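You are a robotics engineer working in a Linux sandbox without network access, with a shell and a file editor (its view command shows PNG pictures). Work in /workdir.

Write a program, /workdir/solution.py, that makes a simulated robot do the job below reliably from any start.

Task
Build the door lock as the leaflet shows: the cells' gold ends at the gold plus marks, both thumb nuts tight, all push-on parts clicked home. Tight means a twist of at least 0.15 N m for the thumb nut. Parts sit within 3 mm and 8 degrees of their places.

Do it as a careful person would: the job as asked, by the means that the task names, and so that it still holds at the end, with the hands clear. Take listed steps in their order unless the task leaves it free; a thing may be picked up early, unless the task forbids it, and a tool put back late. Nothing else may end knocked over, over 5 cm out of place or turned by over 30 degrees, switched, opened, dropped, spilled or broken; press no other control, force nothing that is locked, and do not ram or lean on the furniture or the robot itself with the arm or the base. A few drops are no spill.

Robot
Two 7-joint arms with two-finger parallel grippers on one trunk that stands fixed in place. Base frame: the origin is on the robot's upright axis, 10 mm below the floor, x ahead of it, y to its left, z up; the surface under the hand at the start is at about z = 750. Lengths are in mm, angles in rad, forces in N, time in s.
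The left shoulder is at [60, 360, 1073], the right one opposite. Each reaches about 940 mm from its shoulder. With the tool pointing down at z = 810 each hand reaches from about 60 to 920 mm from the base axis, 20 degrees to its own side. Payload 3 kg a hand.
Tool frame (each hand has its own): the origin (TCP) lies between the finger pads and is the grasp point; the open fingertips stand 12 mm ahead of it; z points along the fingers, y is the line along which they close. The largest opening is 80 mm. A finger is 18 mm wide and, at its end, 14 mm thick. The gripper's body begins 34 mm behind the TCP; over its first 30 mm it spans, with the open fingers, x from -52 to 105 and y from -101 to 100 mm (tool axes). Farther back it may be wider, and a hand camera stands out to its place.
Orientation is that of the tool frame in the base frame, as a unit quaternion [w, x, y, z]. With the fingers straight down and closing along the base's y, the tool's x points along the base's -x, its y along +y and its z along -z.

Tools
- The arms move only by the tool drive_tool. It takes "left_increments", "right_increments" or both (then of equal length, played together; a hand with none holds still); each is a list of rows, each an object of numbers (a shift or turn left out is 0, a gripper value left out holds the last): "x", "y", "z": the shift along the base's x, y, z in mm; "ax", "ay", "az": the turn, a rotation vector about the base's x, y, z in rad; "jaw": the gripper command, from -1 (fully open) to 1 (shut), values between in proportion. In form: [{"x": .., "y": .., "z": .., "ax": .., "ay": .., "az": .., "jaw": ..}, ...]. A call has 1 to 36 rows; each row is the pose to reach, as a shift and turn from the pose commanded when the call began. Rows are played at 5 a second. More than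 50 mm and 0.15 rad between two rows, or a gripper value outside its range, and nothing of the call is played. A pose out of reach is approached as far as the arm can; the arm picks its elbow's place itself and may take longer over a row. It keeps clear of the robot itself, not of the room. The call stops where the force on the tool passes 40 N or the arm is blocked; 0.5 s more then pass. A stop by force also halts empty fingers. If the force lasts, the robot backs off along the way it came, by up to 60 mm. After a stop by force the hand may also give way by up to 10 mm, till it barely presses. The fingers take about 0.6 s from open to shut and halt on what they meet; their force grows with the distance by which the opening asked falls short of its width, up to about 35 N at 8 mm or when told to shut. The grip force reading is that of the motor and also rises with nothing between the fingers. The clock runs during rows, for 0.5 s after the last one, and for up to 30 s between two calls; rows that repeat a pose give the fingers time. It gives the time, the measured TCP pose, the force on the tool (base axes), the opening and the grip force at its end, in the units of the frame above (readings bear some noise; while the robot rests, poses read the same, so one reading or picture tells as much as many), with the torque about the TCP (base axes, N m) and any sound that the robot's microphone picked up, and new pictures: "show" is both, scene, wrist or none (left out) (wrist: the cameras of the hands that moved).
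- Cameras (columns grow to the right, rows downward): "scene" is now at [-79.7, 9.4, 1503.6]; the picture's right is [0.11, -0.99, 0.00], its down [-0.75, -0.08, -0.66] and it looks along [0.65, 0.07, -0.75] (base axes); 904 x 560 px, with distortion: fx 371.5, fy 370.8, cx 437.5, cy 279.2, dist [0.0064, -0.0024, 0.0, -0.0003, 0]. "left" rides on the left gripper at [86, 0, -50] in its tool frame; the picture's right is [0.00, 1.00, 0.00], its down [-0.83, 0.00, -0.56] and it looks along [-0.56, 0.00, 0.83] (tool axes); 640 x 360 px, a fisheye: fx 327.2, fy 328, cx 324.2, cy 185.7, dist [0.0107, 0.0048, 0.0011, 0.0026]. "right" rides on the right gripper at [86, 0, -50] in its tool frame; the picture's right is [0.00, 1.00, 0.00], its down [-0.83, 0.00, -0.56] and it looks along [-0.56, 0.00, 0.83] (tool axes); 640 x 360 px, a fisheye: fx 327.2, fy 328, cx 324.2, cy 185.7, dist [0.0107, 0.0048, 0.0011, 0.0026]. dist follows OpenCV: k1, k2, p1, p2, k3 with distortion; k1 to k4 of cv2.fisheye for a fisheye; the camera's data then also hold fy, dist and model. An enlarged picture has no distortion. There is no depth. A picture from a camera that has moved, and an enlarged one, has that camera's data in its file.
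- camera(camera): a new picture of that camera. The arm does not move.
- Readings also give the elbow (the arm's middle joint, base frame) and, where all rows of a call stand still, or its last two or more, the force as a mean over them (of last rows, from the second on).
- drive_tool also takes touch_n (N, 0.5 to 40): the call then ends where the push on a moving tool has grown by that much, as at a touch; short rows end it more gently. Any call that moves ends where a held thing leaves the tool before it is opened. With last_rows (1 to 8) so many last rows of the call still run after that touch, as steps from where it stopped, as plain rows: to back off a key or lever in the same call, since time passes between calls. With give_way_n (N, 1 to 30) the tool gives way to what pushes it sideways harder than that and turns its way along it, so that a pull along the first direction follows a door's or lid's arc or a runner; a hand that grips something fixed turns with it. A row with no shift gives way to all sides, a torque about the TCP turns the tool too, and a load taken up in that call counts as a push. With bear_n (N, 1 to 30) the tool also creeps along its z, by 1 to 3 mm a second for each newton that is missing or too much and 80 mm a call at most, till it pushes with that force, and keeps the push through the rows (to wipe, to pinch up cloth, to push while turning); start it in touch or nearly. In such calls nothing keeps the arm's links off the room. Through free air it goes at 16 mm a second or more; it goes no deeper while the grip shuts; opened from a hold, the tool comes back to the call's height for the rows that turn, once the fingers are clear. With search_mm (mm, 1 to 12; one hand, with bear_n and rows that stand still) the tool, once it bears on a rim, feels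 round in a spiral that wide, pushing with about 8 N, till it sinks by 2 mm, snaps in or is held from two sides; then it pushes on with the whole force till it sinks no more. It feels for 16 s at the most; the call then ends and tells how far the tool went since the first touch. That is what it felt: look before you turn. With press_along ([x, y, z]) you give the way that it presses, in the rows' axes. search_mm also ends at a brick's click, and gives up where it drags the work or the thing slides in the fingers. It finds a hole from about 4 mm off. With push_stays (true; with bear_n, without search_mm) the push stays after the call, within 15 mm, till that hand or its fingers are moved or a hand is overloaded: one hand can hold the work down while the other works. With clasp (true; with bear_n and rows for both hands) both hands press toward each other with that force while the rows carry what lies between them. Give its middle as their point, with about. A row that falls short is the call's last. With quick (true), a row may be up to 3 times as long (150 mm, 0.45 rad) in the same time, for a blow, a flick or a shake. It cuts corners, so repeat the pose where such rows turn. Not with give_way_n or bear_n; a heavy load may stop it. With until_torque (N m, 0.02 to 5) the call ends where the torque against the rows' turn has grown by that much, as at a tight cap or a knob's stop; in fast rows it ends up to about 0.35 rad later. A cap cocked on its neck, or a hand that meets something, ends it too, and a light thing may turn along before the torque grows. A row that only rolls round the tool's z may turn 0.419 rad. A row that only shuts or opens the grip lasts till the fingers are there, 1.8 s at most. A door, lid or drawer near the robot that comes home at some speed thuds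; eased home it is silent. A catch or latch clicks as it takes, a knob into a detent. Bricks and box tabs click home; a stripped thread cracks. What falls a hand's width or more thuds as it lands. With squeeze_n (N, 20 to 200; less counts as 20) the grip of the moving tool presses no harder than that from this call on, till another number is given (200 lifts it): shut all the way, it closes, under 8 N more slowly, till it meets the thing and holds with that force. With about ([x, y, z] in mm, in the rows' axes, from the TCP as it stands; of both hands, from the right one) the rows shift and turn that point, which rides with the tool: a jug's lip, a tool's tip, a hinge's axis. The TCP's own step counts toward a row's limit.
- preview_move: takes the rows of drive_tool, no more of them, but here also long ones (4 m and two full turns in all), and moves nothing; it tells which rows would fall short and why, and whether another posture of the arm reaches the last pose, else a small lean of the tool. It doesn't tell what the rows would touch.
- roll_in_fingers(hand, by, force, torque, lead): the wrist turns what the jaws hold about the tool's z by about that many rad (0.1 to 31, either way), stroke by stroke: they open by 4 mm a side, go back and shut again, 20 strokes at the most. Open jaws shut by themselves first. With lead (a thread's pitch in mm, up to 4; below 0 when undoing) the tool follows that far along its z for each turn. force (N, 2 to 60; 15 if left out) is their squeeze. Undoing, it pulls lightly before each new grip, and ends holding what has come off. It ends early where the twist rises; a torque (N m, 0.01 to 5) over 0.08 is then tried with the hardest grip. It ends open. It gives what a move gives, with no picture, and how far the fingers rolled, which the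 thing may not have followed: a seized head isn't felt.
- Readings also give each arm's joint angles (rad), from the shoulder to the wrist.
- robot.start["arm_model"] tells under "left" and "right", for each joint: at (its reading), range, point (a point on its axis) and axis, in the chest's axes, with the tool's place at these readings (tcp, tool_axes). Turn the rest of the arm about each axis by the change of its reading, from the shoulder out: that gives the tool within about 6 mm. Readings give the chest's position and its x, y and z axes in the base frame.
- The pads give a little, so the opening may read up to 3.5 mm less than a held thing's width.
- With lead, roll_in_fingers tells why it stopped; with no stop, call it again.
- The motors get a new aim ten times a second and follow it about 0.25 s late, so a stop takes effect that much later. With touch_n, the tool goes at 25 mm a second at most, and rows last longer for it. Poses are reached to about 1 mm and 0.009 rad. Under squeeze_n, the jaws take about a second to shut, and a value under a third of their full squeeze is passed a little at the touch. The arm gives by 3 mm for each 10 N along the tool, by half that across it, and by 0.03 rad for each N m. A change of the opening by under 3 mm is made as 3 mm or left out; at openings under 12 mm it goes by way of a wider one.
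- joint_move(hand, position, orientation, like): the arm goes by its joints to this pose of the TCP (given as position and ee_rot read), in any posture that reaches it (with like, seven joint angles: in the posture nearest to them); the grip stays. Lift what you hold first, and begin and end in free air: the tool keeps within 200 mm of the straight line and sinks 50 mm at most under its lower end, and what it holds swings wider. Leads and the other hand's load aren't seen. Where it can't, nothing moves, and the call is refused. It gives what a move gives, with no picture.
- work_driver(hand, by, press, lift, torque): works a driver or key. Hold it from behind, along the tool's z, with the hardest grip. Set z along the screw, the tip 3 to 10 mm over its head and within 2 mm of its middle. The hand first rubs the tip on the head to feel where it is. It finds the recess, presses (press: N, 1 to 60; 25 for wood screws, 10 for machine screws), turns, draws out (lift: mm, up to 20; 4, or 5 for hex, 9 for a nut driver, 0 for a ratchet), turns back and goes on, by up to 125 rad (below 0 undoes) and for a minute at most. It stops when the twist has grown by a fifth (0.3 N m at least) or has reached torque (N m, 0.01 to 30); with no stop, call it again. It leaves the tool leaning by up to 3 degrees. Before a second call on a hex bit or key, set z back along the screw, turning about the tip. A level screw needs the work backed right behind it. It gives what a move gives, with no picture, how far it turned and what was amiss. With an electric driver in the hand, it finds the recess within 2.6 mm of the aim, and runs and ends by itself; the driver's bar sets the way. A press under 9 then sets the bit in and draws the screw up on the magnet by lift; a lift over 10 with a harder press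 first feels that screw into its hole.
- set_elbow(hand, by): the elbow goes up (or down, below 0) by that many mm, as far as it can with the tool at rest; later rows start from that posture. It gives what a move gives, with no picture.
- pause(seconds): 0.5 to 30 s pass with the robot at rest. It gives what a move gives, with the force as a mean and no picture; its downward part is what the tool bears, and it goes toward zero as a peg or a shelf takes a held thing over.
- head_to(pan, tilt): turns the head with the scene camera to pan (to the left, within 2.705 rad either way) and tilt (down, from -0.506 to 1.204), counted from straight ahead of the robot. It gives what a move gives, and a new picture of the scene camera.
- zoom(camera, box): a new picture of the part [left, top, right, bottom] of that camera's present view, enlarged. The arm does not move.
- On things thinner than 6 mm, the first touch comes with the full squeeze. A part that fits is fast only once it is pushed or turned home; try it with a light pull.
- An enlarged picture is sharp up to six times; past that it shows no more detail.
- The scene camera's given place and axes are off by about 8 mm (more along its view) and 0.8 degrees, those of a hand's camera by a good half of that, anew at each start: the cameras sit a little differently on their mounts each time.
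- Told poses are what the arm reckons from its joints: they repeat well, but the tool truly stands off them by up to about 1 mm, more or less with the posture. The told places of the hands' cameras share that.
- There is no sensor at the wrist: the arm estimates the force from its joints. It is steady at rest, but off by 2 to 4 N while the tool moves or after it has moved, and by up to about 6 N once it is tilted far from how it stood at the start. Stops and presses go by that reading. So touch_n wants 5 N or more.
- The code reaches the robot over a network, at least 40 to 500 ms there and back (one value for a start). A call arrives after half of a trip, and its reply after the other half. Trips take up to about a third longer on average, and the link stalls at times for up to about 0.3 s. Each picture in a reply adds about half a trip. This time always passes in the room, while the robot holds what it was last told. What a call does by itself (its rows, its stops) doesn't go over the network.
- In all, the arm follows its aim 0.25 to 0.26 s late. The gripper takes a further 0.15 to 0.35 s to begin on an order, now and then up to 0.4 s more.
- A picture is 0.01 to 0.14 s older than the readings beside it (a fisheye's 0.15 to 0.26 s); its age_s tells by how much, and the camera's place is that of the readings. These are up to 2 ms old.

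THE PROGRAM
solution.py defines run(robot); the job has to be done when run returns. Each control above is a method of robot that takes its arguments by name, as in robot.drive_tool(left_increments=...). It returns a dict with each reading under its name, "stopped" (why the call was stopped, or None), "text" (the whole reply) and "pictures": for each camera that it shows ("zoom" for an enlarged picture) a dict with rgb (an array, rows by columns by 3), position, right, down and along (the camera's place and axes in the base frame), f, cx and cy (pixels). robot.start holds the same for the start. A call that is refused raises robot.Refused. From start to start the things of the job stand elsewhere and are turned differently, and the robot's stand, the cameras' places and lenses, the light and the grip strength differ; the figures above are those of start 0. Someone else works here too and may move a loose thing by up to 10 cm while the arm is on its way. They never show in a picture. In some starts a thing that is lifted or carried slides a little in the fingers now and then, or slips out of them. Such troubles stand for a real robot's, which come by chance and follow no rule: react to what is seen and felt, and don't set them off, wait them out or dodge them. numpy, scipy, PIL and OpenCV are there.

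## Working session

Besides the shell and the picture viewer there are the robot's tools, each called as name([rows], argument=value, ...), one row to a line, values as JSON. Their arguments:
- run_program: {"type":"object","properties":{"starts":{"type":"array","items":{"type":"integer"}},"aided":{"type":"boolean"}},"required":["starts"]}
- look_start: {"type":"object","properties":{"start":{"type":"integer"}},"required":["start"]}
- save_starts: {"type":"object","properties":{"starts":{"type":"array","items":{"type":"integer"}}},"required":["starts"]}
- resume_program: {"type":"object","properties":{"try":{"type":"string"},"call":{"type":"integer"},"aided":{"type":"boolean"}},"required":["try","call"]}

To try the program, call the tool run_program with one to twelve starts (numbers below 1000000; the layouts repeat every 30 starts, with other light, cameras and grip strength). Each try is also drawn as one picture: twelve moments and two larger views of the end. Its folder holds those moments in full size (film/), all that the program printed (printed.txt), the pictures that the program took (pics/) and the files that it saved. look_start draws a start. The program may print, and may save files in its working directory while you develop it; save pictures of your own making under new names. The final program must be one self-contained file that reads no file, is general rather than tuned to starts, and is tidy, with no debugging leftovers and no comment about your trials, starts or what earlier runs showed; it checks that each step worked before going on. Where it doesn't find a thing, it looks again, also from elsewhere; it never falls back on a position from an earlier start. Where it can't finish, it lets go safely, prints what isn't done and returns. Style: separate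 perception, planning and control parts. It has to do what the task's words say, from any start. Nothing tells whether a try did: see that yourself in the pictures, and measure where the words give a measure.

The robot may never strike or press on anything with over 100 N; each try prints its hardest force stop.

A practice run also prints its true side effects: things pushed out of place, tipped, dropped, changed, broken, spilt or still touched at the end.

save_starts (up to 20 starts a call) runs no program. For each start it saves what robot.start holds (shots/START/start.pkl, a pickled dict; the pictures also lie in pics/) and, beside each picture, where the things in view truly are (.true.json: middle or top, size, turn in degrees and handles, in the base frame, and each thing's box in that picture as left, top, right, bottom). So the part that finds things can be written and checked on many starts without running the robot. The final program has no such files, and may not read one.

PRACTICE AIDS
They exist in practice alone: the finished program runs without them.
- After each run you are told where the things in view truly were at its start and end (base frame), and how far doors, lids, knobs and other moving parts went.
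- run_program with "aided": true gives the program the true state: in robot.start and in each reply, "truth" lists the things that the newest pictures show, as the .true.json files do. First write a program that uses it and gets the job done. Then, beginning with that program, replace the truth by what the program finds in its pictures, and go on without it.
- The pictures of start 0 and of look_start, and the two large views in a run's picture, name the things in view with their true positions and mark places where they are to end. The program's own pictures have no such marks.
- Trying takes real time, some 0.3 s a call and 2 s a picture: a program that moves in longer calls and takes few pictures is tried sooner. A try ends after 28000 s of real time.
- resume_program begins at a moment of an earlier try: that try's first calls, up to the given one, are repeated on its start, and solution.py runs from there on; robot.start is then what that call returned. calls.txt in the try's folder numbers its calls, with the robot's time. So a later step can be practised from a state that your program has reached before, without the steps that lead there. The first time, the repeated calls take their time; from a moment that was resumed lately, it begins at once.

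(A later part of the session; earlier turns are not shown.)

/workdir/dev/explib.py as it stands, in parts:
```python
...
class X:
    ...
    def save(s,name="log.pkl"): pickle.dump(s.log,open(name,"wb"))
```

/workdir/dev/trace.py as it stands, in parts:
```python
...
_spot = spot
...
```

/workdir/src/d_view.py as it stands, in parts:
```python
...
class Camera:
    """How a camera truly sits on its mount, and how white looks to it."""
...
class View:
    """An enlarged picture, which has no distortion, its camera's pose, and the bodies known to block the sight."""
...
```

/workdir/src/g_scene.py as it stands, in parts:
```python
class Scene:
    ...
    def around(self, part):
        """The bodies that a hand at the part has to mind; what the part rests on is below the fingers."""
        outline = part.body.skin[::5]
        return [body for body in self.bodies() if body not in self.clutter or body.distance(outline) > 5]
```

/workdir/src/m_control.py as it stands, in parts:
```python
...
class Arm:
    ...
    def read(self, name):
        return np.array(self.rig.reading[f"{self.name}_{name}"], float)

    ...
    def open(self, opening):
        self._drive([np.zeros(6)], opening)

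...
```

```bash
cd /workdir && cat src/m_control.py dev/trace.py dev/drops.py dev/lib.py dev/mk.sh; cat /tmp/v.py
```

```text
# =====================================================================================
# Control
# =====================================================================================

class Setback(Exception):
    """A step did not go as planned; the job looks again and takes it up anew."""


class Rig:
    """The robot, with its latest readings and a count of the snaps that it has heard."""

    def __init__(self, robot):
        self.robot, self.reading, self.snaps = robot, robot.start, 0

    def move(self, control, **arguments):
        try:
            self.reading = getattr(self.robot, control)(**arguments)
        except self.robot.Refused as refusal:
            raise Setback(f"a move was refused: {refusal}")
        sounds = [line for line in self.reading["text"].splitlines() if line.startswith("heard")]
        self.snaps += any("snap" in line or "click" in line for line in sounds)
        return self.reading

    def zoom(self, camera, box):
        return self.robot.zoom(camera=camera, box=[float(edge) for edge in box])["pictures"]["zoom"]


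class Head:
    def __init__(self, rig):
        self.rig, self.camera = rig, Camera()

    def look(self, pan, tilt):
        """A view of the whole table, joined from enlarged pictures."""
        lens = self.rig.move("head_to", pan=pan, tilt=tilt)["pictures"]["scene"]
        columns = np.linspace(*np.clip(lens["cx"] + lens["f"] * np.array((-0.94, 0.94)), 3, lens["rgb"].shape[1] - 3), 5)
        rows = lens["cy"] + lens["f"] * np.linspace(-0.27, 0.33, 3)
        boxes = [(left - 3, top - 2, right + 3, bottom + 2)
                 for left, right in zip(columns, columns[1:]) for top, bottom in zip(rows, rows[1:])]
        return View(stitch([self.rig.zoom("scene", box) for box in boxes]), self.camera)


class Arm:
    """One arm with its gripper and its camera."""
    STIFFNESS = 2.7         # N for each mm by which the aim lies below what the tool presses on
    SIDE_GIVE = 0.15        # mm by which the arm gives to a side force of 1 N

    def __init__(self, rig, name):
        self.rig, self.name = rig, name
        side = 1 if name == "left" else -1
        self.reach, self.camera = Reach(side), Camera()
        self.rest, self.rest_joints = tool_pose((420, 500 * side, 1120), 0.0), None
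        self.aim = self.pose        # the pose last commanded, from which rows count
        self.is_shut = False
        self.lens = rig.reading["pictures"][name]
        self.mount = inverse(self.pose) @ View(self.lens, self.camera).told

    def read(self, name):
        return np.array(self.rig.reading[f"{self.name}_{name}"], float)

    @property
    def pose(self):
        return pose(self.read("position"), Rotation.from_quat(np.roll(self.read("ee_rot"), -1)).as_matrix())

    @property
    def width(self):
        return float(self.read("width"))

    @property
    def grips(self):
        return self.is_shut and self.width > 2.5

    @property
    def fingers(self):
        return Body(fingers_shape(self.width), self.pose)

    def _pixels(self, points, camera):
        local = apply(inverse(camera), points)
        angle = np.arctan2(np.linalg.norm(local[:, :2], axis=1), local[:, 2])
        return (self.lens["cx"], self.lens["cy"]) + self.lens["f"] * angle[:, None] * unit(local[:, :2])

    def sees(self, points, tool, blockers):
        """Which of the points the camera would show with the tool at that pose."""
        camera = nudged(tool @ self.mount, self.camera.mount_error)
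        pixels = self._pixels(points, camera)
        hidden = np.any([blocker.hides(points, camera[:3, 3], -0.25) for blocker in blockers], axis=0)
        return np.all((pixels > 0) & (pixels < self.lens["rgb"].shape[1::-1]), axis=1) & ~hidden

    def look(self, points, margin=10):
        """An enlarged view round the points."""
        pixels = self._pixels(points, nudged(self.pose @ self.mount, self.camera.mount_error))
        size = np.array(self.lens["rgb"].shape[1::-1])
        low, high = np.clip(pixels.min(axis=0), 0, size), np.clip(pixels.max(axis=0), 0, size)
        half = np.clip((high - low) / 2 + margin, 50, (230, size[1] / 2 - 1))
        middle = np.clip((low + high) / 2, half, size - half)
        return View(self.rig.zoom(self.name, np.r_[middle - half, middle + half]), self.camera, [self.fingers])

    def _drive(self, changes, opening=None, **guards):
        """Plays shifts and turns from the aim. Returns why the arm stopped short, or None."""
        jaw = {} if opening is None else {"jaw": float(np.clip(1 - opening / 40, -1, 1))}
        rows = [dict(zip(("x", "y", "z", "ax", "ay", "az"), change.tolist()), **jaw) for change in changes]
        stopped = self.rig.move("drive_tool", **{f"{self.name}_increments": rows}, **guards)["stopped"]
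        self.is_shut, last = self.is_shut if opening is None else opening == 0, changes[-1]
        self.aim = self.pose if stopped else pose(self.aim[:3, 3] + last[:3], turn(last[3:]) @ self.aim[:3, :3])
        return stopped

    def follow(self, poses, opening=None, **guards):
        for first in range(0, len(poses), 21):
            changes = [np.r_[target[:3, 3] - self.aim[:3, 3], turn_vector(target @ inverse(self.aim))]
                       for target in poses[first:first + 21]]
            if stopped := self._drive(changes, opening, **guards):
                return stopped

    def glide(self, *targets, opening=None, step=40.0, **guards):
        """Moves through free air by way of the targets, and checks the arrival."""
        for _ in range(3):
            poses = [tool for start, end in zip((self.aim, *targets), targets) for tool in self.reach.path(start, end, step)]
            if stopped := self.follow(poses + poses[-1:], opening, **guards):
                raise Setback(f"the {self.name} arm was stopped: {stopped}")
            miss = offset(self.aim, self.pose)
            if norm(miss[:3]) < 1.5 and norm(miss[3:]) < 0.02:
                return
            self.aim, targets = self.pose, targets[-1:]
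        raise Setback(f"the {self.name} arm fell short of its aim")

    def settle(self):
        """At rest, takes up the posture that the arm first had there, since the elbow wanders during work."""
        if self.rest_joints is None:
            self.rest_joints = self.read("joint angles")
        if np.abs(self.read("joint angles") - self.rest_joints).max() > 0.5:
            self.rig.move("joint_move", hand=self.name, position=self.rest[:3, 3].tolist(), like=self.rest_joints.tolist(),
                          orientation=np.roll(Rotation.from_matrix(self.rest[:3, :3]).as_quat(), 1).tolist())
            self.aim = self.pose

    def rise(self, height, step=20.0):
        self.glide(shifted(self.aim, Z * height), step=step)

    def open(self, opening):
        self._drive([np.zeros(6)], opening)

    def shut(self):
        self.open(0)
        return self.width

    def lower(self, depth):
        """Goes down slowly till it touches something. Returns whether it did."""
        return bool(self.follow([shifted(self.aim, -Z * step) for step in np.arange(1, depth + 1)], touch_n=7))

    def press(self, force):
        """Presses down harder by steps, giving way to the side, till the force is reached or something snaps; then lets up."""
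        at_rest, snaps = self.read("ft_force"), self.rig.snaps
        for _ in range(9):
            push = self.read("ft_force") - at_rest
            if self.rig.snaps > snaps or push[2] > force - 1.5:
                break
            step = np.r_[self.SIDE_GIVE * push[:2], -min(3, (force - push[2]) / self.STIFFNESS)]
            if self.follow([shifted(self.aim, step)]):
                break
        self.follow([self.pose])

    def roll(self, angle, rise=0.0):
        """Turns the hand about the upright through the TCP."""
        shares = np.linspace(0, 1, int(abs(angle) / 0.39) + 2)[1:]
        if stopped := self._drive([np.r_[Z * rise, Z * angle] * share for share in shares]):
            raise Setback(f"the {self.name} arm was stopped: {stopped}")

    def twist(self, torque):
        """Turns what is between the fingers clockwise and lets go. Returns whether it withstood the torque."""
        reply = self.rig.move("roll_in_fingers", hand=self.name, by=4.0, torque=torque, lead=PITCH)
        self.aim = self.pose
        return "torque asked for" in (reply["stopped"] or "")



# ---- dev tracing (not part of the final program) ----
import pickle, sys, time, os, traceback
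np.set_printoptions(precision=2, suppress=True, linewidth=200)
_T = dict(n=0, job=None, t0=time.time(), k=0); _log = open('trace.txt', 'w', buffering=1); os.makedirs('fits', exist_ok=True); os.makedirs('state', exist_ok=True)
_print = print
def log(*a): _print(f"#{_T['n']} {_T['job'].rig.reading['clock']:.0f}s", *a, file=_log)
def print(*a):
    log(*a)
    if not str(a[0]).startswith('  '): _print(f"#{_T['n']}", str(a[0]).replace('Setback in fitting the', '')[:60]) if not str(a[0]).startswith('Setback') else None
_KN = {k.name: k for k in list(globals().values()) if isinstance(k, Kind)}
def _name(shape): return next((k.name for k in _KN.values() if k.shape is shape), 'lock' if isinstance(shape, Group) else '?')
class _Robot:
    def __init__(s, r): s.r, s.start, s.Refused = r, r.start, r.Refused
    def __getattr__(s, name):
        def f(**a):
            out = getattr(s.r, name)(**a); _T['n'] += 1
            ex = [l for l in out['text'].split('\n') if l.startswith(('heard', 'stopped')) and 'changed by as much' not in l]
            if ex: log('   !', name, ' | '.join(ex)[:250])
            if any('left the tool' in l for l in ex): L = _T['job'].load; log('   DROP', L and L.part.kind.name, out[(L.arm.name if L else 'left') + '_position'])
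            if 'truth' in out: _T['truth'] = out['truth']
            return out
        return f
_fit = fit_body
def _keep(tag, views, body, out, spreads, frame):
    j = _T['job']; f = f"fits/{_T['n']:04d}_{tag}.pkl"
    V = [(dict(v.picture, rgb=cv2.imencode('.jpg', v.rgb, [1, 93])[1]), v.camera.mount_error, v.camera.white.copy(), [(_name(b.shape), b.pose, b.scale, b.shape.boxes[2][0][1] * 2 if _name(b.shape) == '?' else 0) for b in v.blockers]) for v in views]
    pickle.dump(dict(views=V, name=_name(body.shape), start=body.pose, end=out.pose, scale=body.scale, spreads=spreads, frame=frame, filled={j.scene.seats.index(s): y for s, y in j.scene.filled.items()}), open(f, 'wb'))
def fit_body(views, body, spreads, frame=None):
    out, share = _fit(views, body, spreads, frame); fr = sys._getframe(1)
    if fr.f_code.co_name in ('<genexpr>', '<listcomp>'): fr = fr.f_back
    if fr.f_code.co_qualname.startswith(('Job.', 'Scene.')):
        F = pose(body.position, body.pose[:3, :3]) if frame is None else frame; d = offset(F, out.pose @ inverse(body.pose) @ F)
        log('    ', fr.f_code.co_name, _name(body.shape), d[:3].round(1), (d[3:] * 1e3).round().astype(int), 'sup', round(share, 2)); _keep(fr.f_code.co_name, views, body, out, spreads, frame)
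    return out, share
_spot = spot
def spot(view, kind, guesses, radius, *a, **k):
    p = _spot(view, kind, guesses, radius, *a, **k)
    if sys._getframe(1).f_code.co_qualname.startswith('Job.'):
        d = offset(guesses[0].pose, p.body.pose); log('     spot', kind.name, d[:3].round(1), round(d[5] * 1e3), 'sup', round(p.support, 2), 'col', round(p.colour, 2)); _keep('spot', [view], guesses[0], p.body, None, None)
    return p
def _wrap(cls, name, before=None, after=None):
    f = getattr(cls, name)
    def g(self, *a, **k):
        s = before(self, *a) if before else None
        r = f(self, *a, **k)
        if after: after(self, s, r, *a)
        return r
    setattr(cls, name, g)
def _state(j, seat):
    s = j.scene; log('==', j.scene.seats.index(seat), seat.kind.name, f"real {time.time() - _T['t0']:.0f}")
    pickle.dump(dict(seat=s.seats.index(seat), level=s.level, scale=s.scale, lock=s.lock.body.pose, filled={s.seats.index(k): y for k, y in s.filled.items()}, snapped=[s.seats.index(k) for k in j.snapped],
        parts=[(p.kind.name, p.body.pose) for p in [s.lock] + s.loose], boxes=[(b.shape.boxes, b.pose) for b in s.leaflet + s.clutter], rim=s.table_rim, n=_T['n'],
        head=(j.head.camera.mount_error, j.head.camera.white), reading={k: v for k, v in j.rig.reading.items() if k != 'pictures'},
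        arms={a.name: (a.camera.mount_error, a.camera.white, a.aim, a.mount, dict(a.lens, rgb=a.lens['rgb'].shape)) for a in j.arms.values()}), open(f"state/{_T['n']}.pkl", 'wb'))
_wrap(Job, 'install', _state)
_wrap(Job, 'carry_out', lambda j, m: log('  move', m.part.kind.name, j.arms[m.reach].name, m.part.body.position.round(), '->', 'seat' if m.seat else m.goal[:3, 3].round(), 'lean', round(norm(lean_of(m.part.body.pose @ m.grip.pose)), 2), 'cost', round(m.cost, 1), 'weak', round(m.grip.weakness, 1), 'w', round(m.grip.width), 'tilt', round(tilt_of(m.part.body.pose), 2), round(tilt_of(m.goal), 2)))
_wrap(Job, 'take', None, lambda j, s, r, m: log('     took', r, 'width', round(j.arms[m.reach].width - m.grip.width, 1), j.arms[m.reach].read('grasp_force')))
_wrap(Job, 'sink', lambda j, arm, seat, home, *a: _T.update(home=home), lambda j, s, r, arm, seat, home, *a: log('     sunk', seat.kind.name, r, (arm.pose - home)[:3, 3].round(1)))
_wrap(Job, 'survey', None, lambda j, s, r: log('  survey', len(j.scene.loose), 'of', len(j.scene.seats) - len(j.scene.filled), 'lock', round(j.scene.lock.merit, 2), [(p.kind.name, round(float(p.merit), 2)) for p in j.scene.loose if p.merit < 1.3]))
_wrap(Job, 'get_ready', None, lambda j, s, r: log('  ready', len(j.scene.loose), round(j.scene.level, 1), round(j.scene.scale, 3), [s.place[3] > 0 for s in j.scene.seats if s.kind is CELL], [(p.kind.name, round(float(p.merit), 2)) for p in j.scene.loose if p.merit < 1.3]))
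_wrap(Arm, 'twist', None, lambda a, s, r, t: log('     twist', r, a.rig.reading['stopped'], a.rig.reading.get('fingers rolled'), a.rig.reading.get('strokes'), a.read('joint angles')))
_wrap(Arm, 'settle', lambda a: a.read('joint angles'), lambda a, s, r: log('     settle', a.name, s, a.read('joint angles') if (s != a.read('joint angles')).any() else ''))
def _pack(v): return (dict(v.picture, rgb=cv2.imencode('.jpg', v.rgb, [1, 95])[1]), v.camera.mount_error, v.camera.white.copy(), [(_name(b.shape), b.pose, b.scale, b.shape.boxes[2][0][1] * 2 if _name(b.shape) == '?' else 0) for b in v.blockers])
def _hunted(h, t, r, point):
    j = _T['job']; log('  hunt', h.kind.name, point[:2].round(), f'{time.process_time() - t:.0f}s', r and f'at {(r.body.middle - Z * h.level).round()} tilt {tilt_of(r.body.pose):.2f} sup {r.support:.2f} col {r.colour:.2f}')
    pickle.dump(dict(views=[_pack(v) for v in h.views], name=h.kind.name, start=h.last.pose, end=(r.body if r else h.last).pose, found=bool(r), scale=h.last.scale, point=point, level=h.level, known=[(_name(b.shape), b.pose) for b in h.known],
        filled={j.scene.seats.index(s): y for s, y in j.scene.filled.items()}), open(f"fits/{_T['n']:04d}_hunt.pkl", 'wb'))
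_wrap(Hunt, 'near', lambda *a: time.process_time(), _hunted)
_wrap(Job, 'sighting_pose', None, lambda j, s, r, tool, p: norm(offset(tool, r)) > 1 and log('     sighting', offset(tool, r)[1].round()))
def _home(): return next((f.f_locals['home'] for f in (sys._getframe(3),) if 'home' in f.f_locals), None)
def _touch(tag):
    def after(a, s, r, *args):
        h = _home(); log('      ', tag, round(float(args[0]), 1), r, (a.pose - (s if h is None else h))[:3, 3].round(1), a.read('ft_force'))
    return after
_wrap(Arm, 'lower', lambda a, d: a.aim, _touch('lower')); _wrap(Arm, 'press', lambda a, d: a.aim, _touch('press'))
def _restore(robot):
    D = pickle.load(open(open('/workdir/dev/resume.txt').read().strip(), 'rb'))
    robot.start = dict(D['reading'], pictures={n: dict(v[4], rgb=np.zeros(v[4]['rgb'], np.uint8)) for n, v in D['arms'].items()})
    j = _T['job'] = Job(robot); s = j.scene; _T['n'] = D['n']
    for a in j.arms.values(): a.camera.mount_error, a.camera.white, a.aim, a.mount = D['arms'][a.name][:4]
    j.head.camera.mount_error, j.head.camera.white = D['head']
    s.level, s.scale, s.table_rim, s.seats = D['level'], D['scale'], D['rim'], leaflet_seats([1, -1, 1, -1])
    P = [Part(_KN[n], Body(_KN[n].shape, p, s.scale)) for n, p in D['parts']]; s.lock, s.loose = P[0], P[1:]
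    B = [Body(Shape().box(*np.c_[b[0][0], b[0][1]].ravel(), show=''), p) for b, p in D['boxes']]; s.leaflet, s.clutter = B[:1], B[1:]
    s.filled = {s.seats[k]: y for k, y in D['filled'].items()}; s._remodel()
    j.snapped = {s.seats[k] for k in D['snapped']}; j.get_ready = lambda: None; inst = j.install
    j.install = lambda seat: None if s.seats.index(seat) < D['seat'] else inst(seat)
    return j
def run(robot):
    robot = _Robot(robot)
    j = _T['job'] = _restore(robot) if robot.start.get('clock', 1) > 0 else Job(robot)
    if 'HOOK' in globals(): HOOK(j)
    if 'STOP' in globals():
        inst = j.install; j.install = lambda seat: inst(seat) if j.scene.seats.index(seat) < STOP else None
    try: j.run()
    except Exception: log(traceback.format_exc()); _print(traceback.format_exc()[-400:])
    log('end real', round(time.time() - _T['t0']))


def HOOK(j):
    """dev only: lets some parts go on their way, to practise the recovery"""
    start = int(os.getcwd().split('start')[-1].split('_')[0]); rng = np.random.default_rng(start); done = set(); ins = j.insert
    def insert(move):
        k = j.scene.seats.index(move.seat); arm = j.load.arm
        if k % 6 != start % 6 or k in done: return ins(move)
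        done.add(k); lock = j.scene.lock.body; big = move.part.body.radius > 50
        p = lock.to_world((rng.uniform(-115, 115), rng.uniform(-65, 65), 0)); tool = j.load.tool_for(move.goal)
        tool = shifted(tool, (p - j.load.body.at(tool @ j.load.hold).middle) * (1, 1, 0) + Z * 10); lean = nudged(tool, np.r_[0, 0, 0, 0, rng.choice([0, 0.9]) * (not big), 0])
        j.carry(lean if arm.reach.allows(lean, 10) else tool); log('   LET GO', move.part.kind.name, j.load.body.middle.round()); arm.open(arm.width + 8); arm.shut()
        raise Setback('dev drop')
    j.insert = insert
import sys,pickle,copy,glob,json,time,os
exec(''.join(open(f).read() for f in sorted(glob.glob('/workdir/src/[a-y]_*.py'))))
np.set_printoptions(precision=3,suppress=True,linewidth=170)
def overlay(view,body,reach=0.3,up=1):
    im=cv2.resize(view.rgb,None,fx=up,fy=up,interpolation=cv2.INTER_CUBIC).copy()
    m=match_edges(view,body,reach); px=view.project(body.to_world(m.own)); ms=m.misses(body)
    for p,w,e,s in zip(px,m.weights,ms,m.pixel_size):
        c=(0,255,0) if w>0.1 and abs(e)<max(0.3,1.2*s) else (255,0,255)
        cv2.circle(im,tuple(np.round(((p+0.5)*up-0.5)*16).astype(int)),14,c,-1,cv2.LINE_AA,4)
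    return im
_m=open('/workdir/dev/meas.py').read(); exec(_m[_m.index('def save'):_m.index('def refine')])
KN={k.name:k for k in list(globals().values()) if isinstance(k,Kind)}
def lock_shape(filled):
    s=Scene(); s.seats=leaflet_seats([1,-1,1,-1]); s.filled={s.seats[k]:y for k,y in filled.items()}; return s.lock_kind().shape
def load_fit(path):
    D=pickle.load(open(path,'rb'))
    def shp(n,w=0): return lock_shape(D['filled']) if n=='lock' else fingers_shape(w) if n=='?' else KN[n].shape
    V=[View(dict(p,rgb=cv2.imdecode(p['rgb'],1)),Camera(m,w),[Body(shp(n,o),P,s) for n,P,s,o in B]) for p,m,w,B in D['views']]
    return V,Body(shp(D['name']),D['start'],D['scale']),Body(shp(D['name']),D['end'],D['scale']),D
def refit(build,P,sets,reaches=(1.2,0.8,0.5,0.4,0.3,0.3),ps=1.0,gs=(1,1,.5,.004,.004,.02)):
    """sets = [(views, body)]; fits shape parameters P (dict) + a pose per set"""
    keys=list(P); n=len(keys); x=np.zeros(n+6*len(sets)); sp=np.r_[[ps]*n,gs*len(sets)]
    @lru_cache(64)
    def shp(t): return build(**{k:P[k]+d for k,d in zip(keys,t)})
    def bods(x): return [Body(shp(tuple(x[:n])),nudged(b.pose,x[n+6*i:][:6]),b.scale) for i,(_,b) in enumerate(sets)]
    for r in reaches:
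        M=[(i,match_edges(v,b,r)) for i,((V,_),b) in enumerate(zip(sets,bods(x))) for v in V]; N=len(bods(x)[0].shape.edges)
        def f(x):
            B=bods(x)
            if len(B[0].shape.edges)!=N: B=[Body(bods(x0)[0].shape,b.pose,b.scale) for b in B]
            return np.concatenate([replace(m,own=B[i].shape.outline(B[i].to_own(m.view.eye))[0][m.rows]).misses(B[i]) for i,m in M])
        x0=x; x=robust_step(f,np.concatenate([m.weights for _,m in M]),r,x,sp)
    print({k:round(float(P[k]+d),2) for k,d in zip(keys,x)},[round(float(support([match_edges(v,b,.3) for v in V],b)),2) for (V,_),b in zip(sets,bods(x))])
    return bods(x)
def load_pic(path):
    J=json.load(open(path[:-4]+'.json')); J['rgb']=cv2.imread(path)[...,::-1].copy(); return J
def load_state(path):
    D=pickle.load(open(path,'rb')); S=Scene(); S.level,S.scale,S.table_rim,S.seats=D['level'],D['scale'],D['rim'],leaflet_seats([1,-1,1,-1])
    P=[Part(KN[n],Body(KN[n].shape,p,S.scale)) for n,p in D['parts'] if n in KN]; S.lock,S.loose=P[0],P[1:]
    B=[Body(Shape().box(*np.c_[b[0][0],b[0][1]].ravel(),show=''),p) for b,p in D['boxes']]; S.leaflet,S.clutter=B[:1],B[1:]
    S.filled={S.seats[k]:y for k,y in D['filled'].items()}; S._remodel()
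    return S,D
def states(run): return sorted(glob.glob(f'/workdir/runs/{run}/state/*.pkl'),key=lambda f:int(f.split('/')[-1][:-4]))
def overviews(run):
    fs=sorted(glob.glob(f'/workdir/runs/{run}/pics/*_zoom.png'),key=lambda f:int(f.split('/')[-1].split('_')[0]))
    fs=[f for f in fs if json.load(open(f[:-4]+'.json'))['position'][2]>1400]
    return [fs[k:k+8] for k in range(0,len(fs),8)]
def first_scene(run):
    """the first state, surveyed anew with the present code"""
    S,D=load_state(states(run)[0]); lock=S.lock.body; v=View(stitch([load_pic(f) for f in overviews(run)[0]]),Camera(*D['head'])); S.take_in(v); S.lock.body=S.lock.body.at(lock.pose); return S,v
#!/bin/bash
# mk.sh [devfile...] : solution.py = src + dev files
cd /workdir; cat src/*.py > solution.py; for f in "$@"; do cat dev/$f.py >> solution.py; done
exec(open('/workdir/dev/lib.py').read())
ims=[]
for f in sys.argv[1:]:
    V,a,b,D=load_fit(glob.glob('/workdir/runs/'+f+'*')[0])
    for v in V: ims.append(overlay(v,b))
save(ims,min(len(ims),3),size=640 if len(ims)<3 else 520)
```

```bash
cd /workdir && sed -n '/== 3 white/,$p' runs/030_start13/trace.txt | head -14 | cut -c1-220; ls runs/030_start13/fits | tail -12; head -60 runs/030_start13/trace.txt | cut -c1-180
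```

```text
#175 458s == 3 white gear real 622
#175 458s   move white gear left [679. 136. 737.] -> seat lean 0.0 cost 4.1 weak 1.6 w 13 tilt 0.0 0.0
#177 464s      spot white gear [-0.4  1.1 -0.3] 5 sup 0.88 col 0.0
#177 464s Setback in fitting the white gear: the white gear is not where it was
#179 470s      settle left [-0.01 -0.56 -0.31  2.47 -0.17  1.22 -0.22] 
#188 471s   survey 16 of 16 lock 1.47 []
#188 471s == 3 white gear real 655
#188 471s   move white gear left [679. 137. 737.] -> seat lean 0.0 cost 4.1 weak 1.6 w 13 tilt 0.0 0.0
#191 493s      spot white gear [0.2 0.7 0.1] -279 sup 0.88 col 0.0
#191 493s Setback in fitting the white gear: the white gear is not where it was
#193 498s      settle left [ 0.01 -0.57 -0.33  2.47 -0.18  1.22 -0.21] 
#202 500s   survey 16 of 16 lock 1.45 []
#202 500s == 3 white gear real 694
#202 500s   move white gear left [679. 136. 737.] -> seat lean 0.0 cost 4.1 weak 1.6 w 13 tilt 0.0 0.0
0169_follow_lock.pkl
0174_follow_lock.pkl
0175_inspect.pkl
0177_spot.pkl
0191_spot.pkl
0205_spot.pkl
0219_spot.pkl
0233_spot.pkl
0247_spot.pkl
0261_spot.pkl
0275_spot.pkl
0289_spot.pkl
#1 3s      settle left [-0.15 -0.55 -0.2   2.47 -0.11  1.21 -0.28] 
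#2 8s      settle right [-0.15 -0.55 -0.19  2.47 -0.11  1.21 -0.27] 
#11 9s   survey 0 of 0 lock 1.54 []
#18 40s      settle left [-0.11 -0.55 -0.22  2.47 -0.12  1.21 -0.27] 
#25 49s   ready 19 736.8 0.942 [True, False, True, False] []
#25 49s == 0 circuit board real 103
#25 49s   move circuit board left [682. 533. 737.] -> seat lean 0.0 cost 6.1 weak 1.6 w 13 tilt 0.0 0.0
#27 69s      settle right [-0.11 -0.55 -0.23  2.47 -0.12  1.22 -0.26] 
#30 76s      spot circuit board [ 0.9  2.6 -0.8] 8 sup 0.77 col 0.93
#33 80s      take circuit board [-0.2  0.1 -0.2] [0 0 3] sup 0.79
#35 81s      see_load circuit board [0.3 0.5 0. ] [ -3 -31   2] sup 0.7
#35 81s      see_load circuit board [0.2 0.5 0.1] [ -3 -34   1] sup 0.69
#35 81s      see_load circuit board [0.2 0.5 0.1] [ -7 -34  -1] sup 0.69
#35 81s      took True width -2.0 45.0
#36 81s    ! drive_tool stopped in row 14 (left hand): the held thing left the tool; the commanded pose is now the measured one
#36 81s    DROP circuit board [652.2, 372.1, 770.3]
#36 85s Setback in fitting the circuit board: the left arm was stopped: stopped in row 14 (left hand): the held thing left the tool; the commanded pose is now the measured one
#38 90s      settle left [ 0.03 -0.57 -0.34  2.47 -0.2   1.22 -0.2 ] 
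#47 92s   survey 19 of 19 lock 1.55 []
#47 92s == 0 circuit board real 150
#53 117s   hunt circuit board [656. 391.] 37s at [664. 408.   5.] tilt 0.03 sup 0.64 col 0.84
#53 117s   move circuit board left [664. 408. 736.] -> seat lean 0.0 cost 6.1 weak 1.6 w 13 tilt 0.0 0.0
#56 154s      spot circuit board [-1.6  0.3 -0.7] 1 sup 0.72 col 1.0
#59 158s      take circuit board [ 0.7 -0.   0.2] [ 0  0 -2] sup 0.41
#61 161s Setback in fitting the circuit board: the fingers did not close on the circuit board as they should
#63 167s      settle left [ 0.02 -0.57 -0.34  2.47 -0.19  1.22 -0.2 ] 
#72 168s   survey 19 of 19 lock 1.55 [('cell', 1.19)]
#72 168s == 0 circuit board real 257
#78 194s   hunt circuit board [664. 407.] 37s None
#85 238s   hunt circuit board [631. 338.] 37s at [631. 341.   5.] tilt 0.01 sup 0.56 col 0.84
#85 238s   move circuit board left [631. 341. 736.] -> seat lean 0.0 cost 6.0 weak 1.6 w 13 tilt 0.0 0.0
#88 276s      spot circuit board [-0.8 -1.  -0.5] 3 sup 0.84 col 1.0
#91 280s      take circuit board [-0.1  0.  -0.1] [-1  0  3] sup 0.8
#93 281s      see_load circuit board [ 0.1  0.3 -0. ] [ -2 -28   6] sup 0.79
#93 281s      see_load circuit board [-0.1  0.3  0.6] [-3 12  6] sup 0.76
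#93 281s      see_load circuit board [-0.2  0.3  1.3] [-7 62  7] sup 0.68
#93 281s      took True width -2.2 45.2
#96 288s      see_load circuit board [0.2 0.6 0.1] [-4  4  3] sup 0.79
#96 288s      see_load circuit board [0.1 0.6 0.2] [-4  3  3] sup 0.78
#96 288s      see_load circuit board [0.1 0.5 0.2] [-8  3  0] sup 0.78
#97 288s      follow_lock lock [-1.  -0.2  0.4] [-1  3  7] sup 0.73
#97 288s      follow_lock lock [-0.4 -0.5  0.4] [-1  3  7] sup 0.73
#99 295s        lower 12.7 True [0.2 0.1 0.2] [-0.8  3.6 -0.5]
#99 295s      sunk circuit board True [0.2 0.1 0.2]
#102 297s      follow_lock lock [-0.2 -0.2  0.5] [1 3 2] sup 0.74
#102 297s      follow_lock lock [-0.2 -0.2  0.5] [1 3 2] sup 0.74
#103 297s      inspect circuit board [-0.3 -0.2 -0.2] [-4 -2 -4] sup 0.81
#103 297s == 1 deadbolt real 439
#103 297s   move deadbolt right [422. 263. 737.] -> seat lean 0.0 cost 3.2 weak 0.0 w 10 tilt 0.0 0.0
#104 303s      settle left [ 0.17 -0.6  -0.46  2.46 -0.27  1.24 -0.13] 
#107 312s      spot deadbolt [-3.2  0.9 -0.8] -10 sup 0.94 col 1.0
#110 316s      take deadbolt [ 0.  -0.  -0.1] [0 1 1] sup 0.94
#112 318s      see_load deadbolt [ 0.  -0.  -0.1] [ 0  0 -4] sup 1.0
#112 318s      see_load deadbolt [ 0.1 -0.  -0.1] [ 0  1 -4] sup 1.0
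#112 318s      see_load deadbolt [ 0.1 -0.  -0.1] [ 0  1 -4] sup 1.0
#112 318s      took True width 0.8 45.6
#113 318s    ! drive_tool stopped in row 8 (right hand): the held thing left the tool; the commanded pose is now the measured one
#113 318s    DROP deadbolt [446.6, 221.8, 809.9]
#113 320s Setback in fitting the deadbolt: the right arm was stopped: stopped in row 8 (right hand): the held thing left the tool; the commanded pose is now the measured one
#115 328s      settle right [-0.24 -0.54 -0.11  2.47 -0.06  1.21 -0.32] 
```

```bash
cd /workdir && export OMP_NUM_THREADS=1 && python /tmp/v.py 030_start13/fits/0177 030_start13/fits/0053_hunt 030_start13/fits/0059_take
```

```text
(no output)
```

View /tmp/a.png

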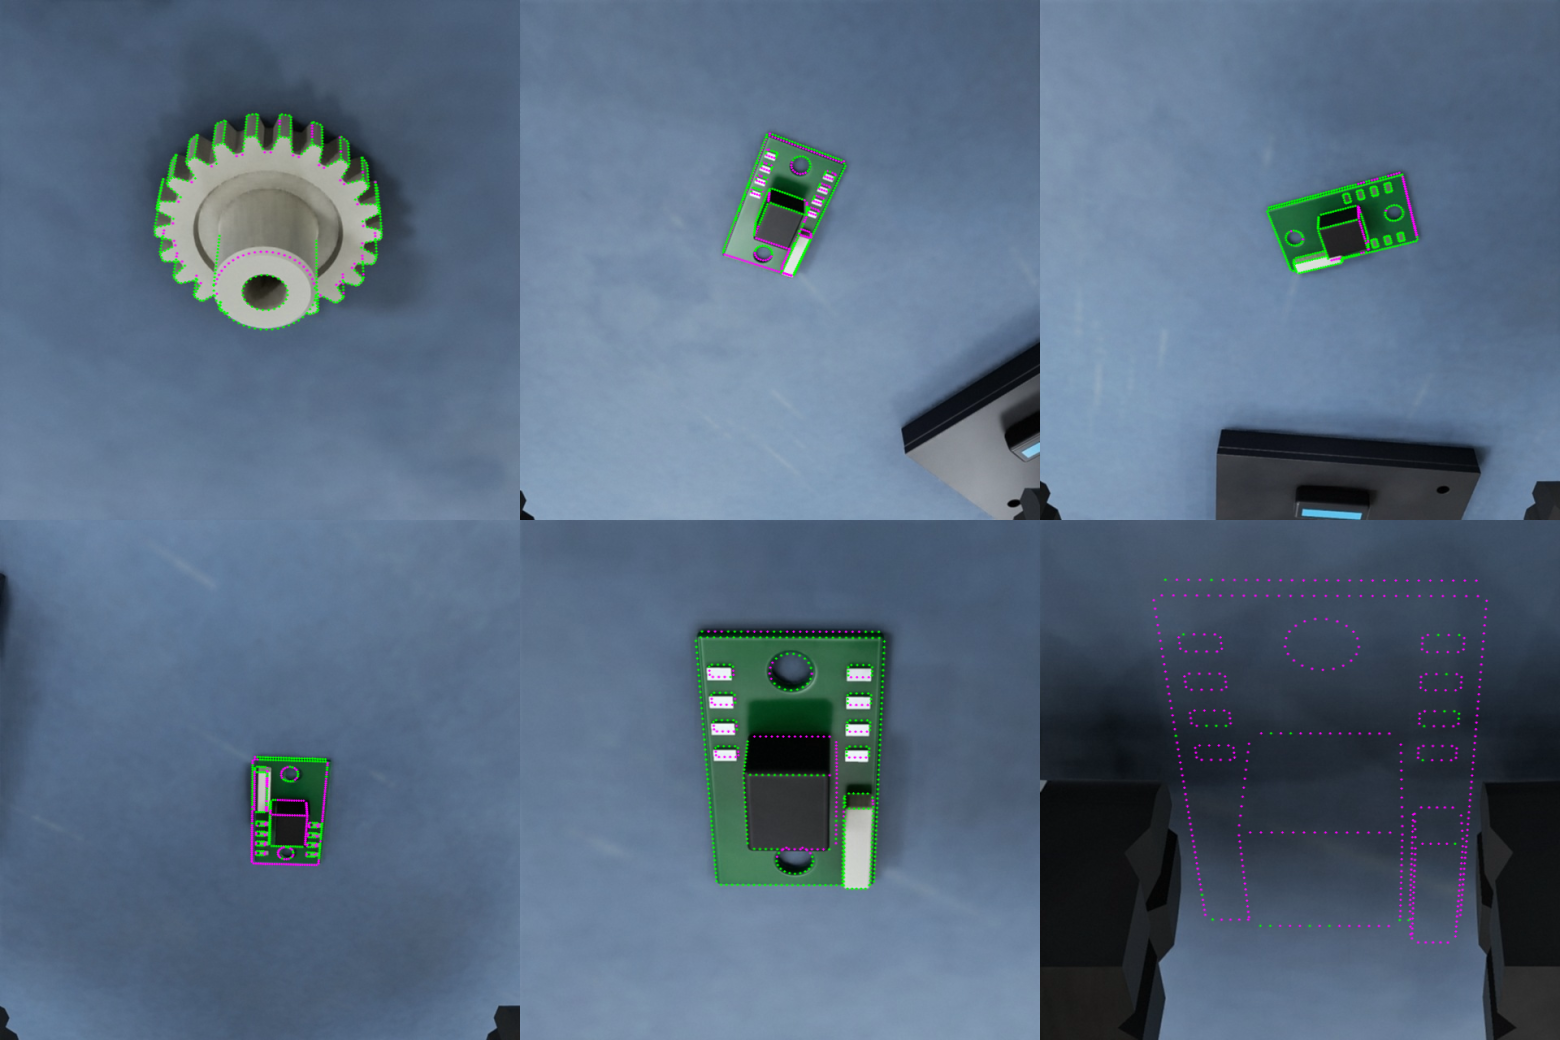

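```bash
cd /workdir && sed -n '/== 5 sensor/,$p' runs/030_start14/trace.txt | grep -v "settle\|follow_lock" | head -75 | cut -c1-190
```

```text
#201 385s == 5 sensor real 453
#203 389s      spot sensor [0.3 0.7 1.2] 0 sup 0.85 col 1.0
#203 389s   move sensor left [728. 173. 749.] -> [462. 320. 744.] lean 0.44 cost 13.2 weak 8.4 w 12 tilt 1.57 0.19
#205 395s      spot sensor [0.1 1.3 0.1] 0 sup 0.77 col 1.0
#208 398s      take sensor [-0.3  0.1  0.6] [14  0  0] sup 0.73
#210 400s      see_load sensor [-0.  -0.1 -0. ] [ 0 -2 -1] sup 0.87
#210 400s      see_load sensor [ 0.1 -0.1  0.1] [ 0 13 -1] sup 0.92
#210 400s      see_load sensor [-2.2 -0.1  0.9] [  1 -21  -1] sup 0.89
#210 400s      took True width -1.6 34.0
#213 411s        lower 23.0 True [ -0.   -0.2 -19.5] [ 2.7  2.1 -1.1]
#214 411s      see_load sensor [ 0.2 -0.   0. ] [ 0  2 -4] sup 0.92
#214 411s      see_load sensor [ 0.1 -0.   0.2] [-1  2 -5] sup 0.84
#214 411s      see_load sensor [ 1.3 -0.  -0.6] [ -1  22 -21] sup 0.95
#216 414s   move sensor left [460. 320. 744.] -> seat lean 0.0 cost 2.2 weak 0.0 w 12 tilt 0.0 0.0
#218 419s      spot sensor [-1.3 -0.4 -0. ] -4 sup 0.77 col 1.0
#221 423s      take sensor [-0.4  0.6 -0.7] [0 0 0] sup 0.79
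#224 425s      see_load sensor [-0.5 -0.1 -0.1] [ 0 -2  0] sup 0.66
#224 425s      see_load sensor [ 0.1 -0.1 -0.8] [ 0 22  0] sup 1.0
#224 425s      see_load sensor [-0.6 -0.   0.4] [  1 -71   0] sup 1.0
#224 425s      took True width -1.1 34.1
#227 431s      see_load sensor [-0.3 -0.3 -0. ] [ 2  1 -1] sup 0.9
#227 431s      see_load sensor [ 0.  -0.3 -0.3] [ 2  6 -1] sup 0.95
#227 431s      see_load sensor [-0.2 -0.3 -0.1] [ 6 13 -3] sup 0.93
#230 437s        lower 10.6 True [0.3 0.3 2.6] [2.  0.7 0.9]
#230 437s      sunk sensor True [0.3 0.3 2.6]
#236 447s        lower 11.0 True [-0.5 -0.   0.7] [0.9 1.  0.5]
#244 454s        press 33.0 None [-0.6  0.1  0.7] [0.4 2.4 1.7]
#246 456s Setback in fitting the sensor: the sensor did not click
#257 463s   survey 13 of 13 lock 1.46 []
#257 463s == 5 sensor real 553
#263 490s        lower 11.0 True [-0.2 -0.2 -0.1] [0.  1.5 0.4]
#271 496s        press 33.0 None [-0.3 -0.2 -0.2] [-0.7  1.8  2.1]
#273 499s Setback in fitting the sensor: the sensor did not click
#284 506s   survey 13 of 14 lock 1.46 []
#284 506s == 5 sensor real 612
#291 535s   hunt sensor [589.  54.] 3s at [590.  53.  13.] tilt 3.04 sup 0.77 col 0.86
#291 535s   move sensor left [589.  54. 765.] -> [568. 220. 751.] lean 0.44 cost 34.7 weak 28.0 w 12 tilt 3.04 1.66
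#294 554s      spot sensor [-0.8  1.2  0. ] 1043 sup 0.65 col 0.67
#294 554s      took False width 28.4 0.1
#300 565s   hunt sensor [590.  54.] 3s at [590.  53.  13.] tilt 0.15 sup 0.71 col 0.87
#300 565s   move sensor left [591.  52. 748.] -> [480.  80. 744.] lean 0.25 cost 9.3 weak 4.4 w 12 tilt 0.15 0.06
#302 590s      spot sensor [0.1 0.7 0.3] -280 sup 0.85 col 1.0
#302 590s      took False width 28.4 0.0
#309 604s   hunt sensor [589.  53.] 3s at [589.  53.  13.] tilt 0.07 sup 0.74 col 0.83
#313 615s        lower 11.0 True [ 0.4  0.3 -0.6] [ 0.   1.9 -1.3]
#321 622s        press 33.0 None [-0.   0.4 -0.6] [-0.3  1.6  1.3]
#323 624s Setback in fitting the sensor: the sensor did not click
#334 631s   survey 13 of 13 lock 1.45 []
#334 631s == 5 sensor real 753
#340 657s        lower 11.0 True [-0.2 -0.  -0.1] [1.3 2.2 0.7]
#348 664s        press 33.0 None [-0.7  0.1 -0. ] [ 0.9  1.2 -0.1]
#350 666s Setback in fitting the sensor: the sensor did not click
#361 674s   survey 13 of 14 lock 1.45 []
#361 674s == 5 sensor real 817
#368 702s   hunt sensor [589.  54.] 2s at [590.  53.  12.] tilt 0.11 sup 0.75 col 0.83
#368 702s   move sensor left [591.  53. 748.] -> [481.  80. 744.] lean 0.03 cost 8.4 weak 4.7 w 12 tilt 0.11 0.11
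#370 735s      spot sensor [-0.   0.6  0. ] -238 sup 0.82 col 1.0
#373 738s      take sensor [-0.1  0.  -0.2] [0 0 3] sup 0.85
#375 740s      see_load sensor [-0.  0.  0.] [-1  2  0] sup 0.78
#375 740s      see_load sensor [-0.1  0.   0. ] [-1  9  0] sup 0.75
#375 740s      see_load sensor [-0.5  0.   0.3] [-3 17 -1] sup 0.78
#375 740s      took True width -1.4 33.6
#378 749s        lower 23.0 False [ -0.1  -0.5 -21.4] [ 0.1 -0.3  1. ]
#379 749s      see_load sensor [ 0.3 -0.   0. ] [-1  5 -1] sup 1.0
#379 749s      see_load sensor [ 0.3 -0.   0.1] [-1 23 -1] sup 0.99
#379 749s      see_load sensor [ 0.8 -0.  -0.2] [-4 30 -6] sup 0.97
#381 752s   move sensor left [480.  80. 744.] -> seat lean 0.0 cost 2.2 weak 0.0 w 12 tilt 0.0 0.0
#383 756s      spot sensor [ 0.7 -0.9 -0.2] 1 sup 0.79 col 1.0
#386 760s      take sensor [ 0.2  0.3 -0.3] [0 0 0] sup 0.69
#388 762s      see_load sensor [-0.2 -0.2  0. ] [ 1 -1  0] sup 0.72
#388 762s      see_load sensor [-0.1 -0.2 -0. ] [ 1 -4  0] sup 0.73
#388 762s      see_load sensor [-1.1 -0.2  0.4] [ 3 64 -1] sup 0.93
#388 762s      took True width -1.4 33.9
#390 765s      see_load sensor [ 0.1 -0.1  0. ] [0 0 0] sup 0.94
#390 765s      see_load sensor [ 0.  -0.1  0.1] [0 0 0] sup 0.94
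```

```bash
cd /workdir && export OMP_NUM_THREADS=1 && cat > /tmp/s1.py <<'E'
exec(open('/workdir/dev/lib.py').read())
ims=[]
for run in sorted(glob.glob('/workdir/runs/02[78]_*')+glob.glob('/workdir/runs/03*')):
    for f in sorted(glob.glob(run+'/fits/*_spot.pkl')):
        D=pickle.load(open(f,'rb'))
        if 'sensor' in D['name']:
            p,m,w,B=D['views'][0]; v=View(dict(p,rgb=cv2.imdecode(p['rgb'],1)),Camera(m,w))
            mid=D['end'][:3,3]+(Z*6 if run.split('/')[-1]<'029' else D['end'][:3,2]*8.5)
            im=cv2.resize(v.around(mid,12).rgb,(300,300),interpolation=cv2.INTER_CUBIC); cv2.putText(im,run.split('_')[-1],(5,20),0,0.6,(255,255,0),1); ims.append(im); break
save(ims,6,size=300)
E
python /tmp/s1.py
```

```text
(no output)
```

View /tmp/a.png

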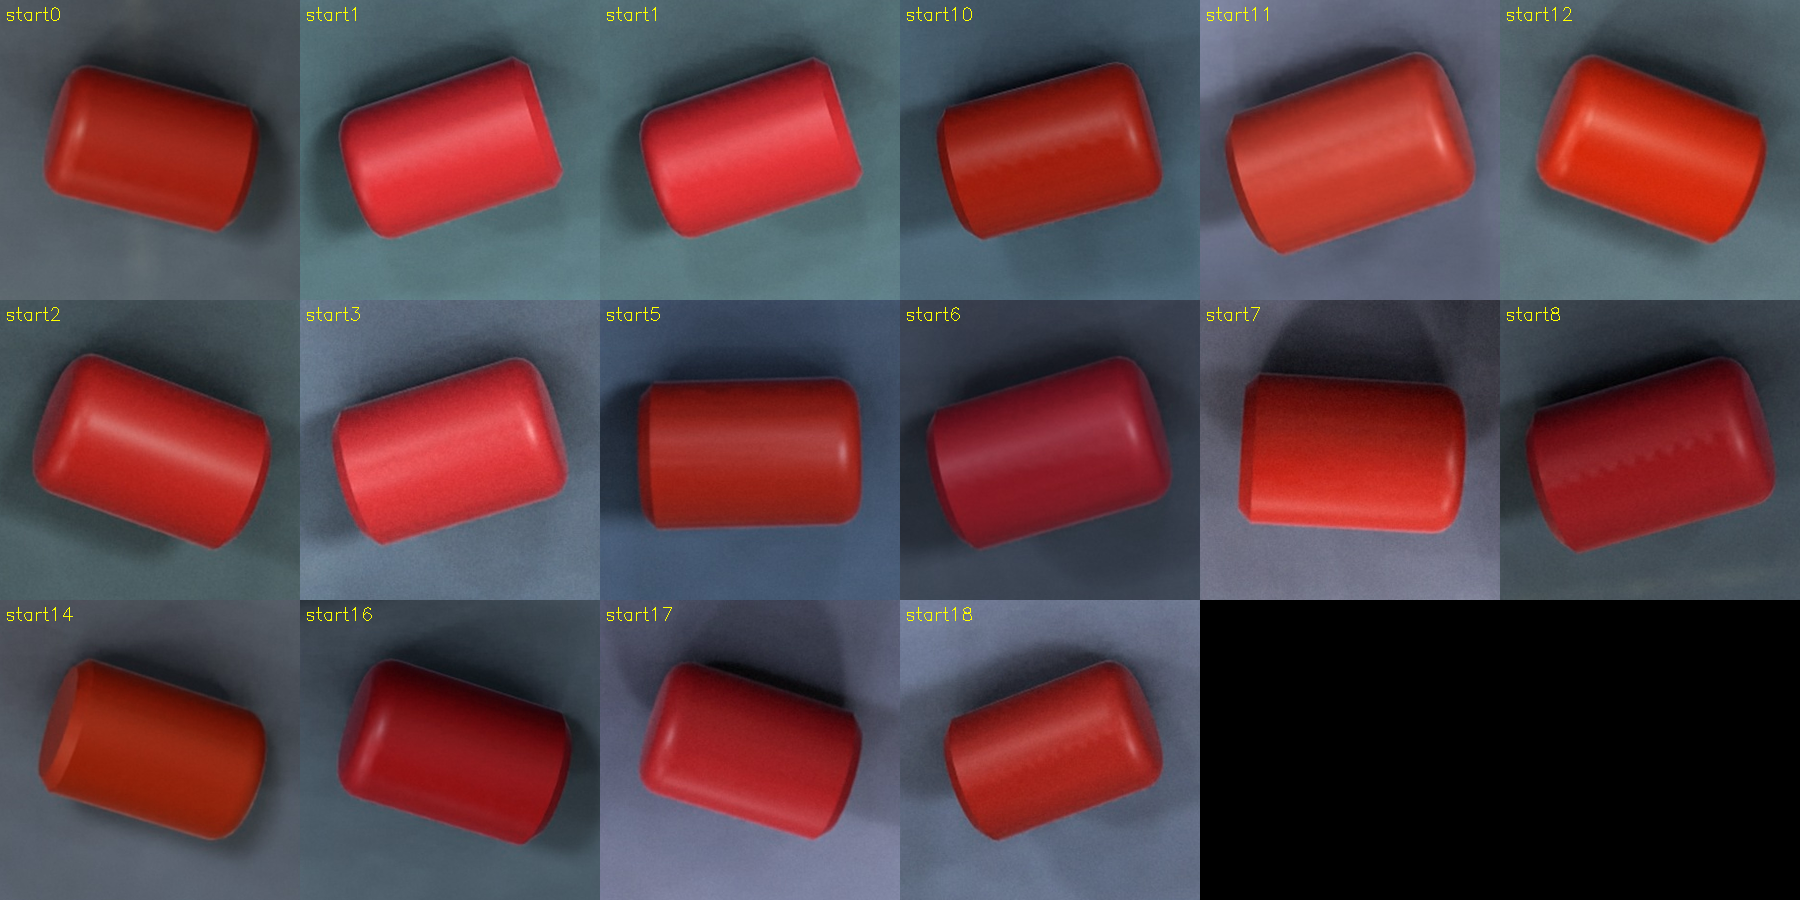

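```bash
cd /workdir && for s in 14 15 16 17 18; do echo "== $s"; grep -E "hunt|  move|LET GO|DROP" runs/030_start$s/trace.txt | awk '/LET GO|DROP/{n=0} /hunt/{h=1} {if(n++<7)print}' | cut -c1-160 | grep -E "hunt|LET|DROP|tilt [0-9].[0-9][0-9]"; done
```

```text
== 14
#101 195s    LET GO yellow gear [636. -77. 803.]
#121 231s   hunt yellow gear [640. -57.] 7s at [634. -74.  17.] tilt 0.61 sup 0.65 col 1.00
#121 231s   move yellow gear left [635. -80. 753.] -> [460. -79. 745.] lean 0.0 cost 8.7 weak 3.6 w 12 tilt 0.61 0.09
== 15
#25 50s   move case left [671. 112. 736.] -> [560.  80. 737.] lean 0.01 cost 4.8 weak 1.9 w 10 tilt 0.01 0.01
#115 237s    LET GO white gear [589. 133. 798.]
#135 274s   hunt white gear [595. 152.] 8s None
#142 298s   hunt white gear [618. 128.] 8s None
#149 322s   hunt white gear [552. 106.] 6s None
#156 343s   hunt white gear [635.  75.] 8s None
#163 367s   hunt white gear [569.  53.] 8s None
#173 399s   hunt white gear [486.  85.] 8s None
== 16
#39 102s    DROP case [407.3, 14.0, 788.3]
#131 271s    LET GO black gear [389.   6. 821.]
#151 310s   hunt black gear [408.  12.] 10s None
#158 336s   hunt black gear [372.  22.] 10s at [360.  37.  34.] tilt 0.85 sup 0.58 col 0.95
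#158 336s   move black gear right [373.  32. 757.] -> [561.  40. 736.] lean 0.45 cost 7.0 weak 3.5 w 8 tilt 0.85 0.04
#193 420s   move sensor left [620. 180. 741.] -> [521. 139. 736.] lean 0.44 cost 17.8 weak 9.8 w 12 tilt 1.57 0.19
#487 904s    LET GO button [416.  56. 798.]
#507 945s   hunt button [429.  42.] 4s at [416.  56.  37.] tilt 0.03 sup 0.67 col 0.92
#689 1236s    LET GO cell [452. 131. 805.]
#710 1287s   hunt cell [462. 113.] 4s None
#717 1306s   hunt cell [430.  89.] 5s None
#724 1327s   hunt cell [374.  91.] 3s None
#731 1346s   hunt cell [428.  19.] 4s None
#738 1367s   hunt cell [372.  21.] 5s None
#748 1397s   hunt cell [426. -50.] 4s None
== 17
#170 335s    LET GO sensor [515. -10. 799.]
#190 376s   hunt sensor [514.  10.] 3s at [522. -16.  10.] tilt 1.51 sup 0.66 col 0.92
#196 395s   move sensor right [524. -24. 749.] -> [468. -66. 749.] lean 0.0 cost 2.2 weak 0.0 w 0 tilt 1.63 1.63
#213 445s   hunt sensor [466. -58.] 2s None
#223 470s   hunt sensor [524. -24.] 2s at [522. -17.   9.] tilt 1.49 sup 0.81 col 0.99
#226 479s   move sensor right [524. -25. 748.] -> [468. -67. 748.] lean 0.0 cost 2.0 weak 0.0 w 0 tilt 1.49 1.49
#242 526s   hunt sensor [466. -59.] 3s None
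== 18
#37 90s    LET GO circuit board [632.  10. 802.]
#57 128s   hunt circuit board [632.  29.] 36s None
#64 172s   hunt circuit board [684.  36.] 38s None
#74 228s   hunt circuit board [636. -34.] 36s at [640.   7.  15.] tilt 0.47 sup 0.61 col 0.96
#74 228s   move circuit board right [637.   7. 754.] -> [500.  20. 744.] lean 0.45 cost 9.5 weak 3.7 w 14 tilt 0.47 0.02
#83 270s    DROP circuit board [588.3, 13.3, 820.3]
#101 307s   hunt circuit board [607.  13.] 36s at [569. -14.   4.] tilt 0.01 sup 0.61 col 0.93
#254 583s    LET GO motor [607. -61. 803.]
#274 625s   hunt motor [602. -42.] 28s None
#281 669s   hunt motor [637. -34.] 27s None
#288 711s   hunt motor [540. -43.] 27s None
#298 762s   hunt motor [632.  32.] 27s None
#308 812s   hunt motor [689. -30.] 28s None
#318 864s   hunt motor [684.  36.] 29s None
```

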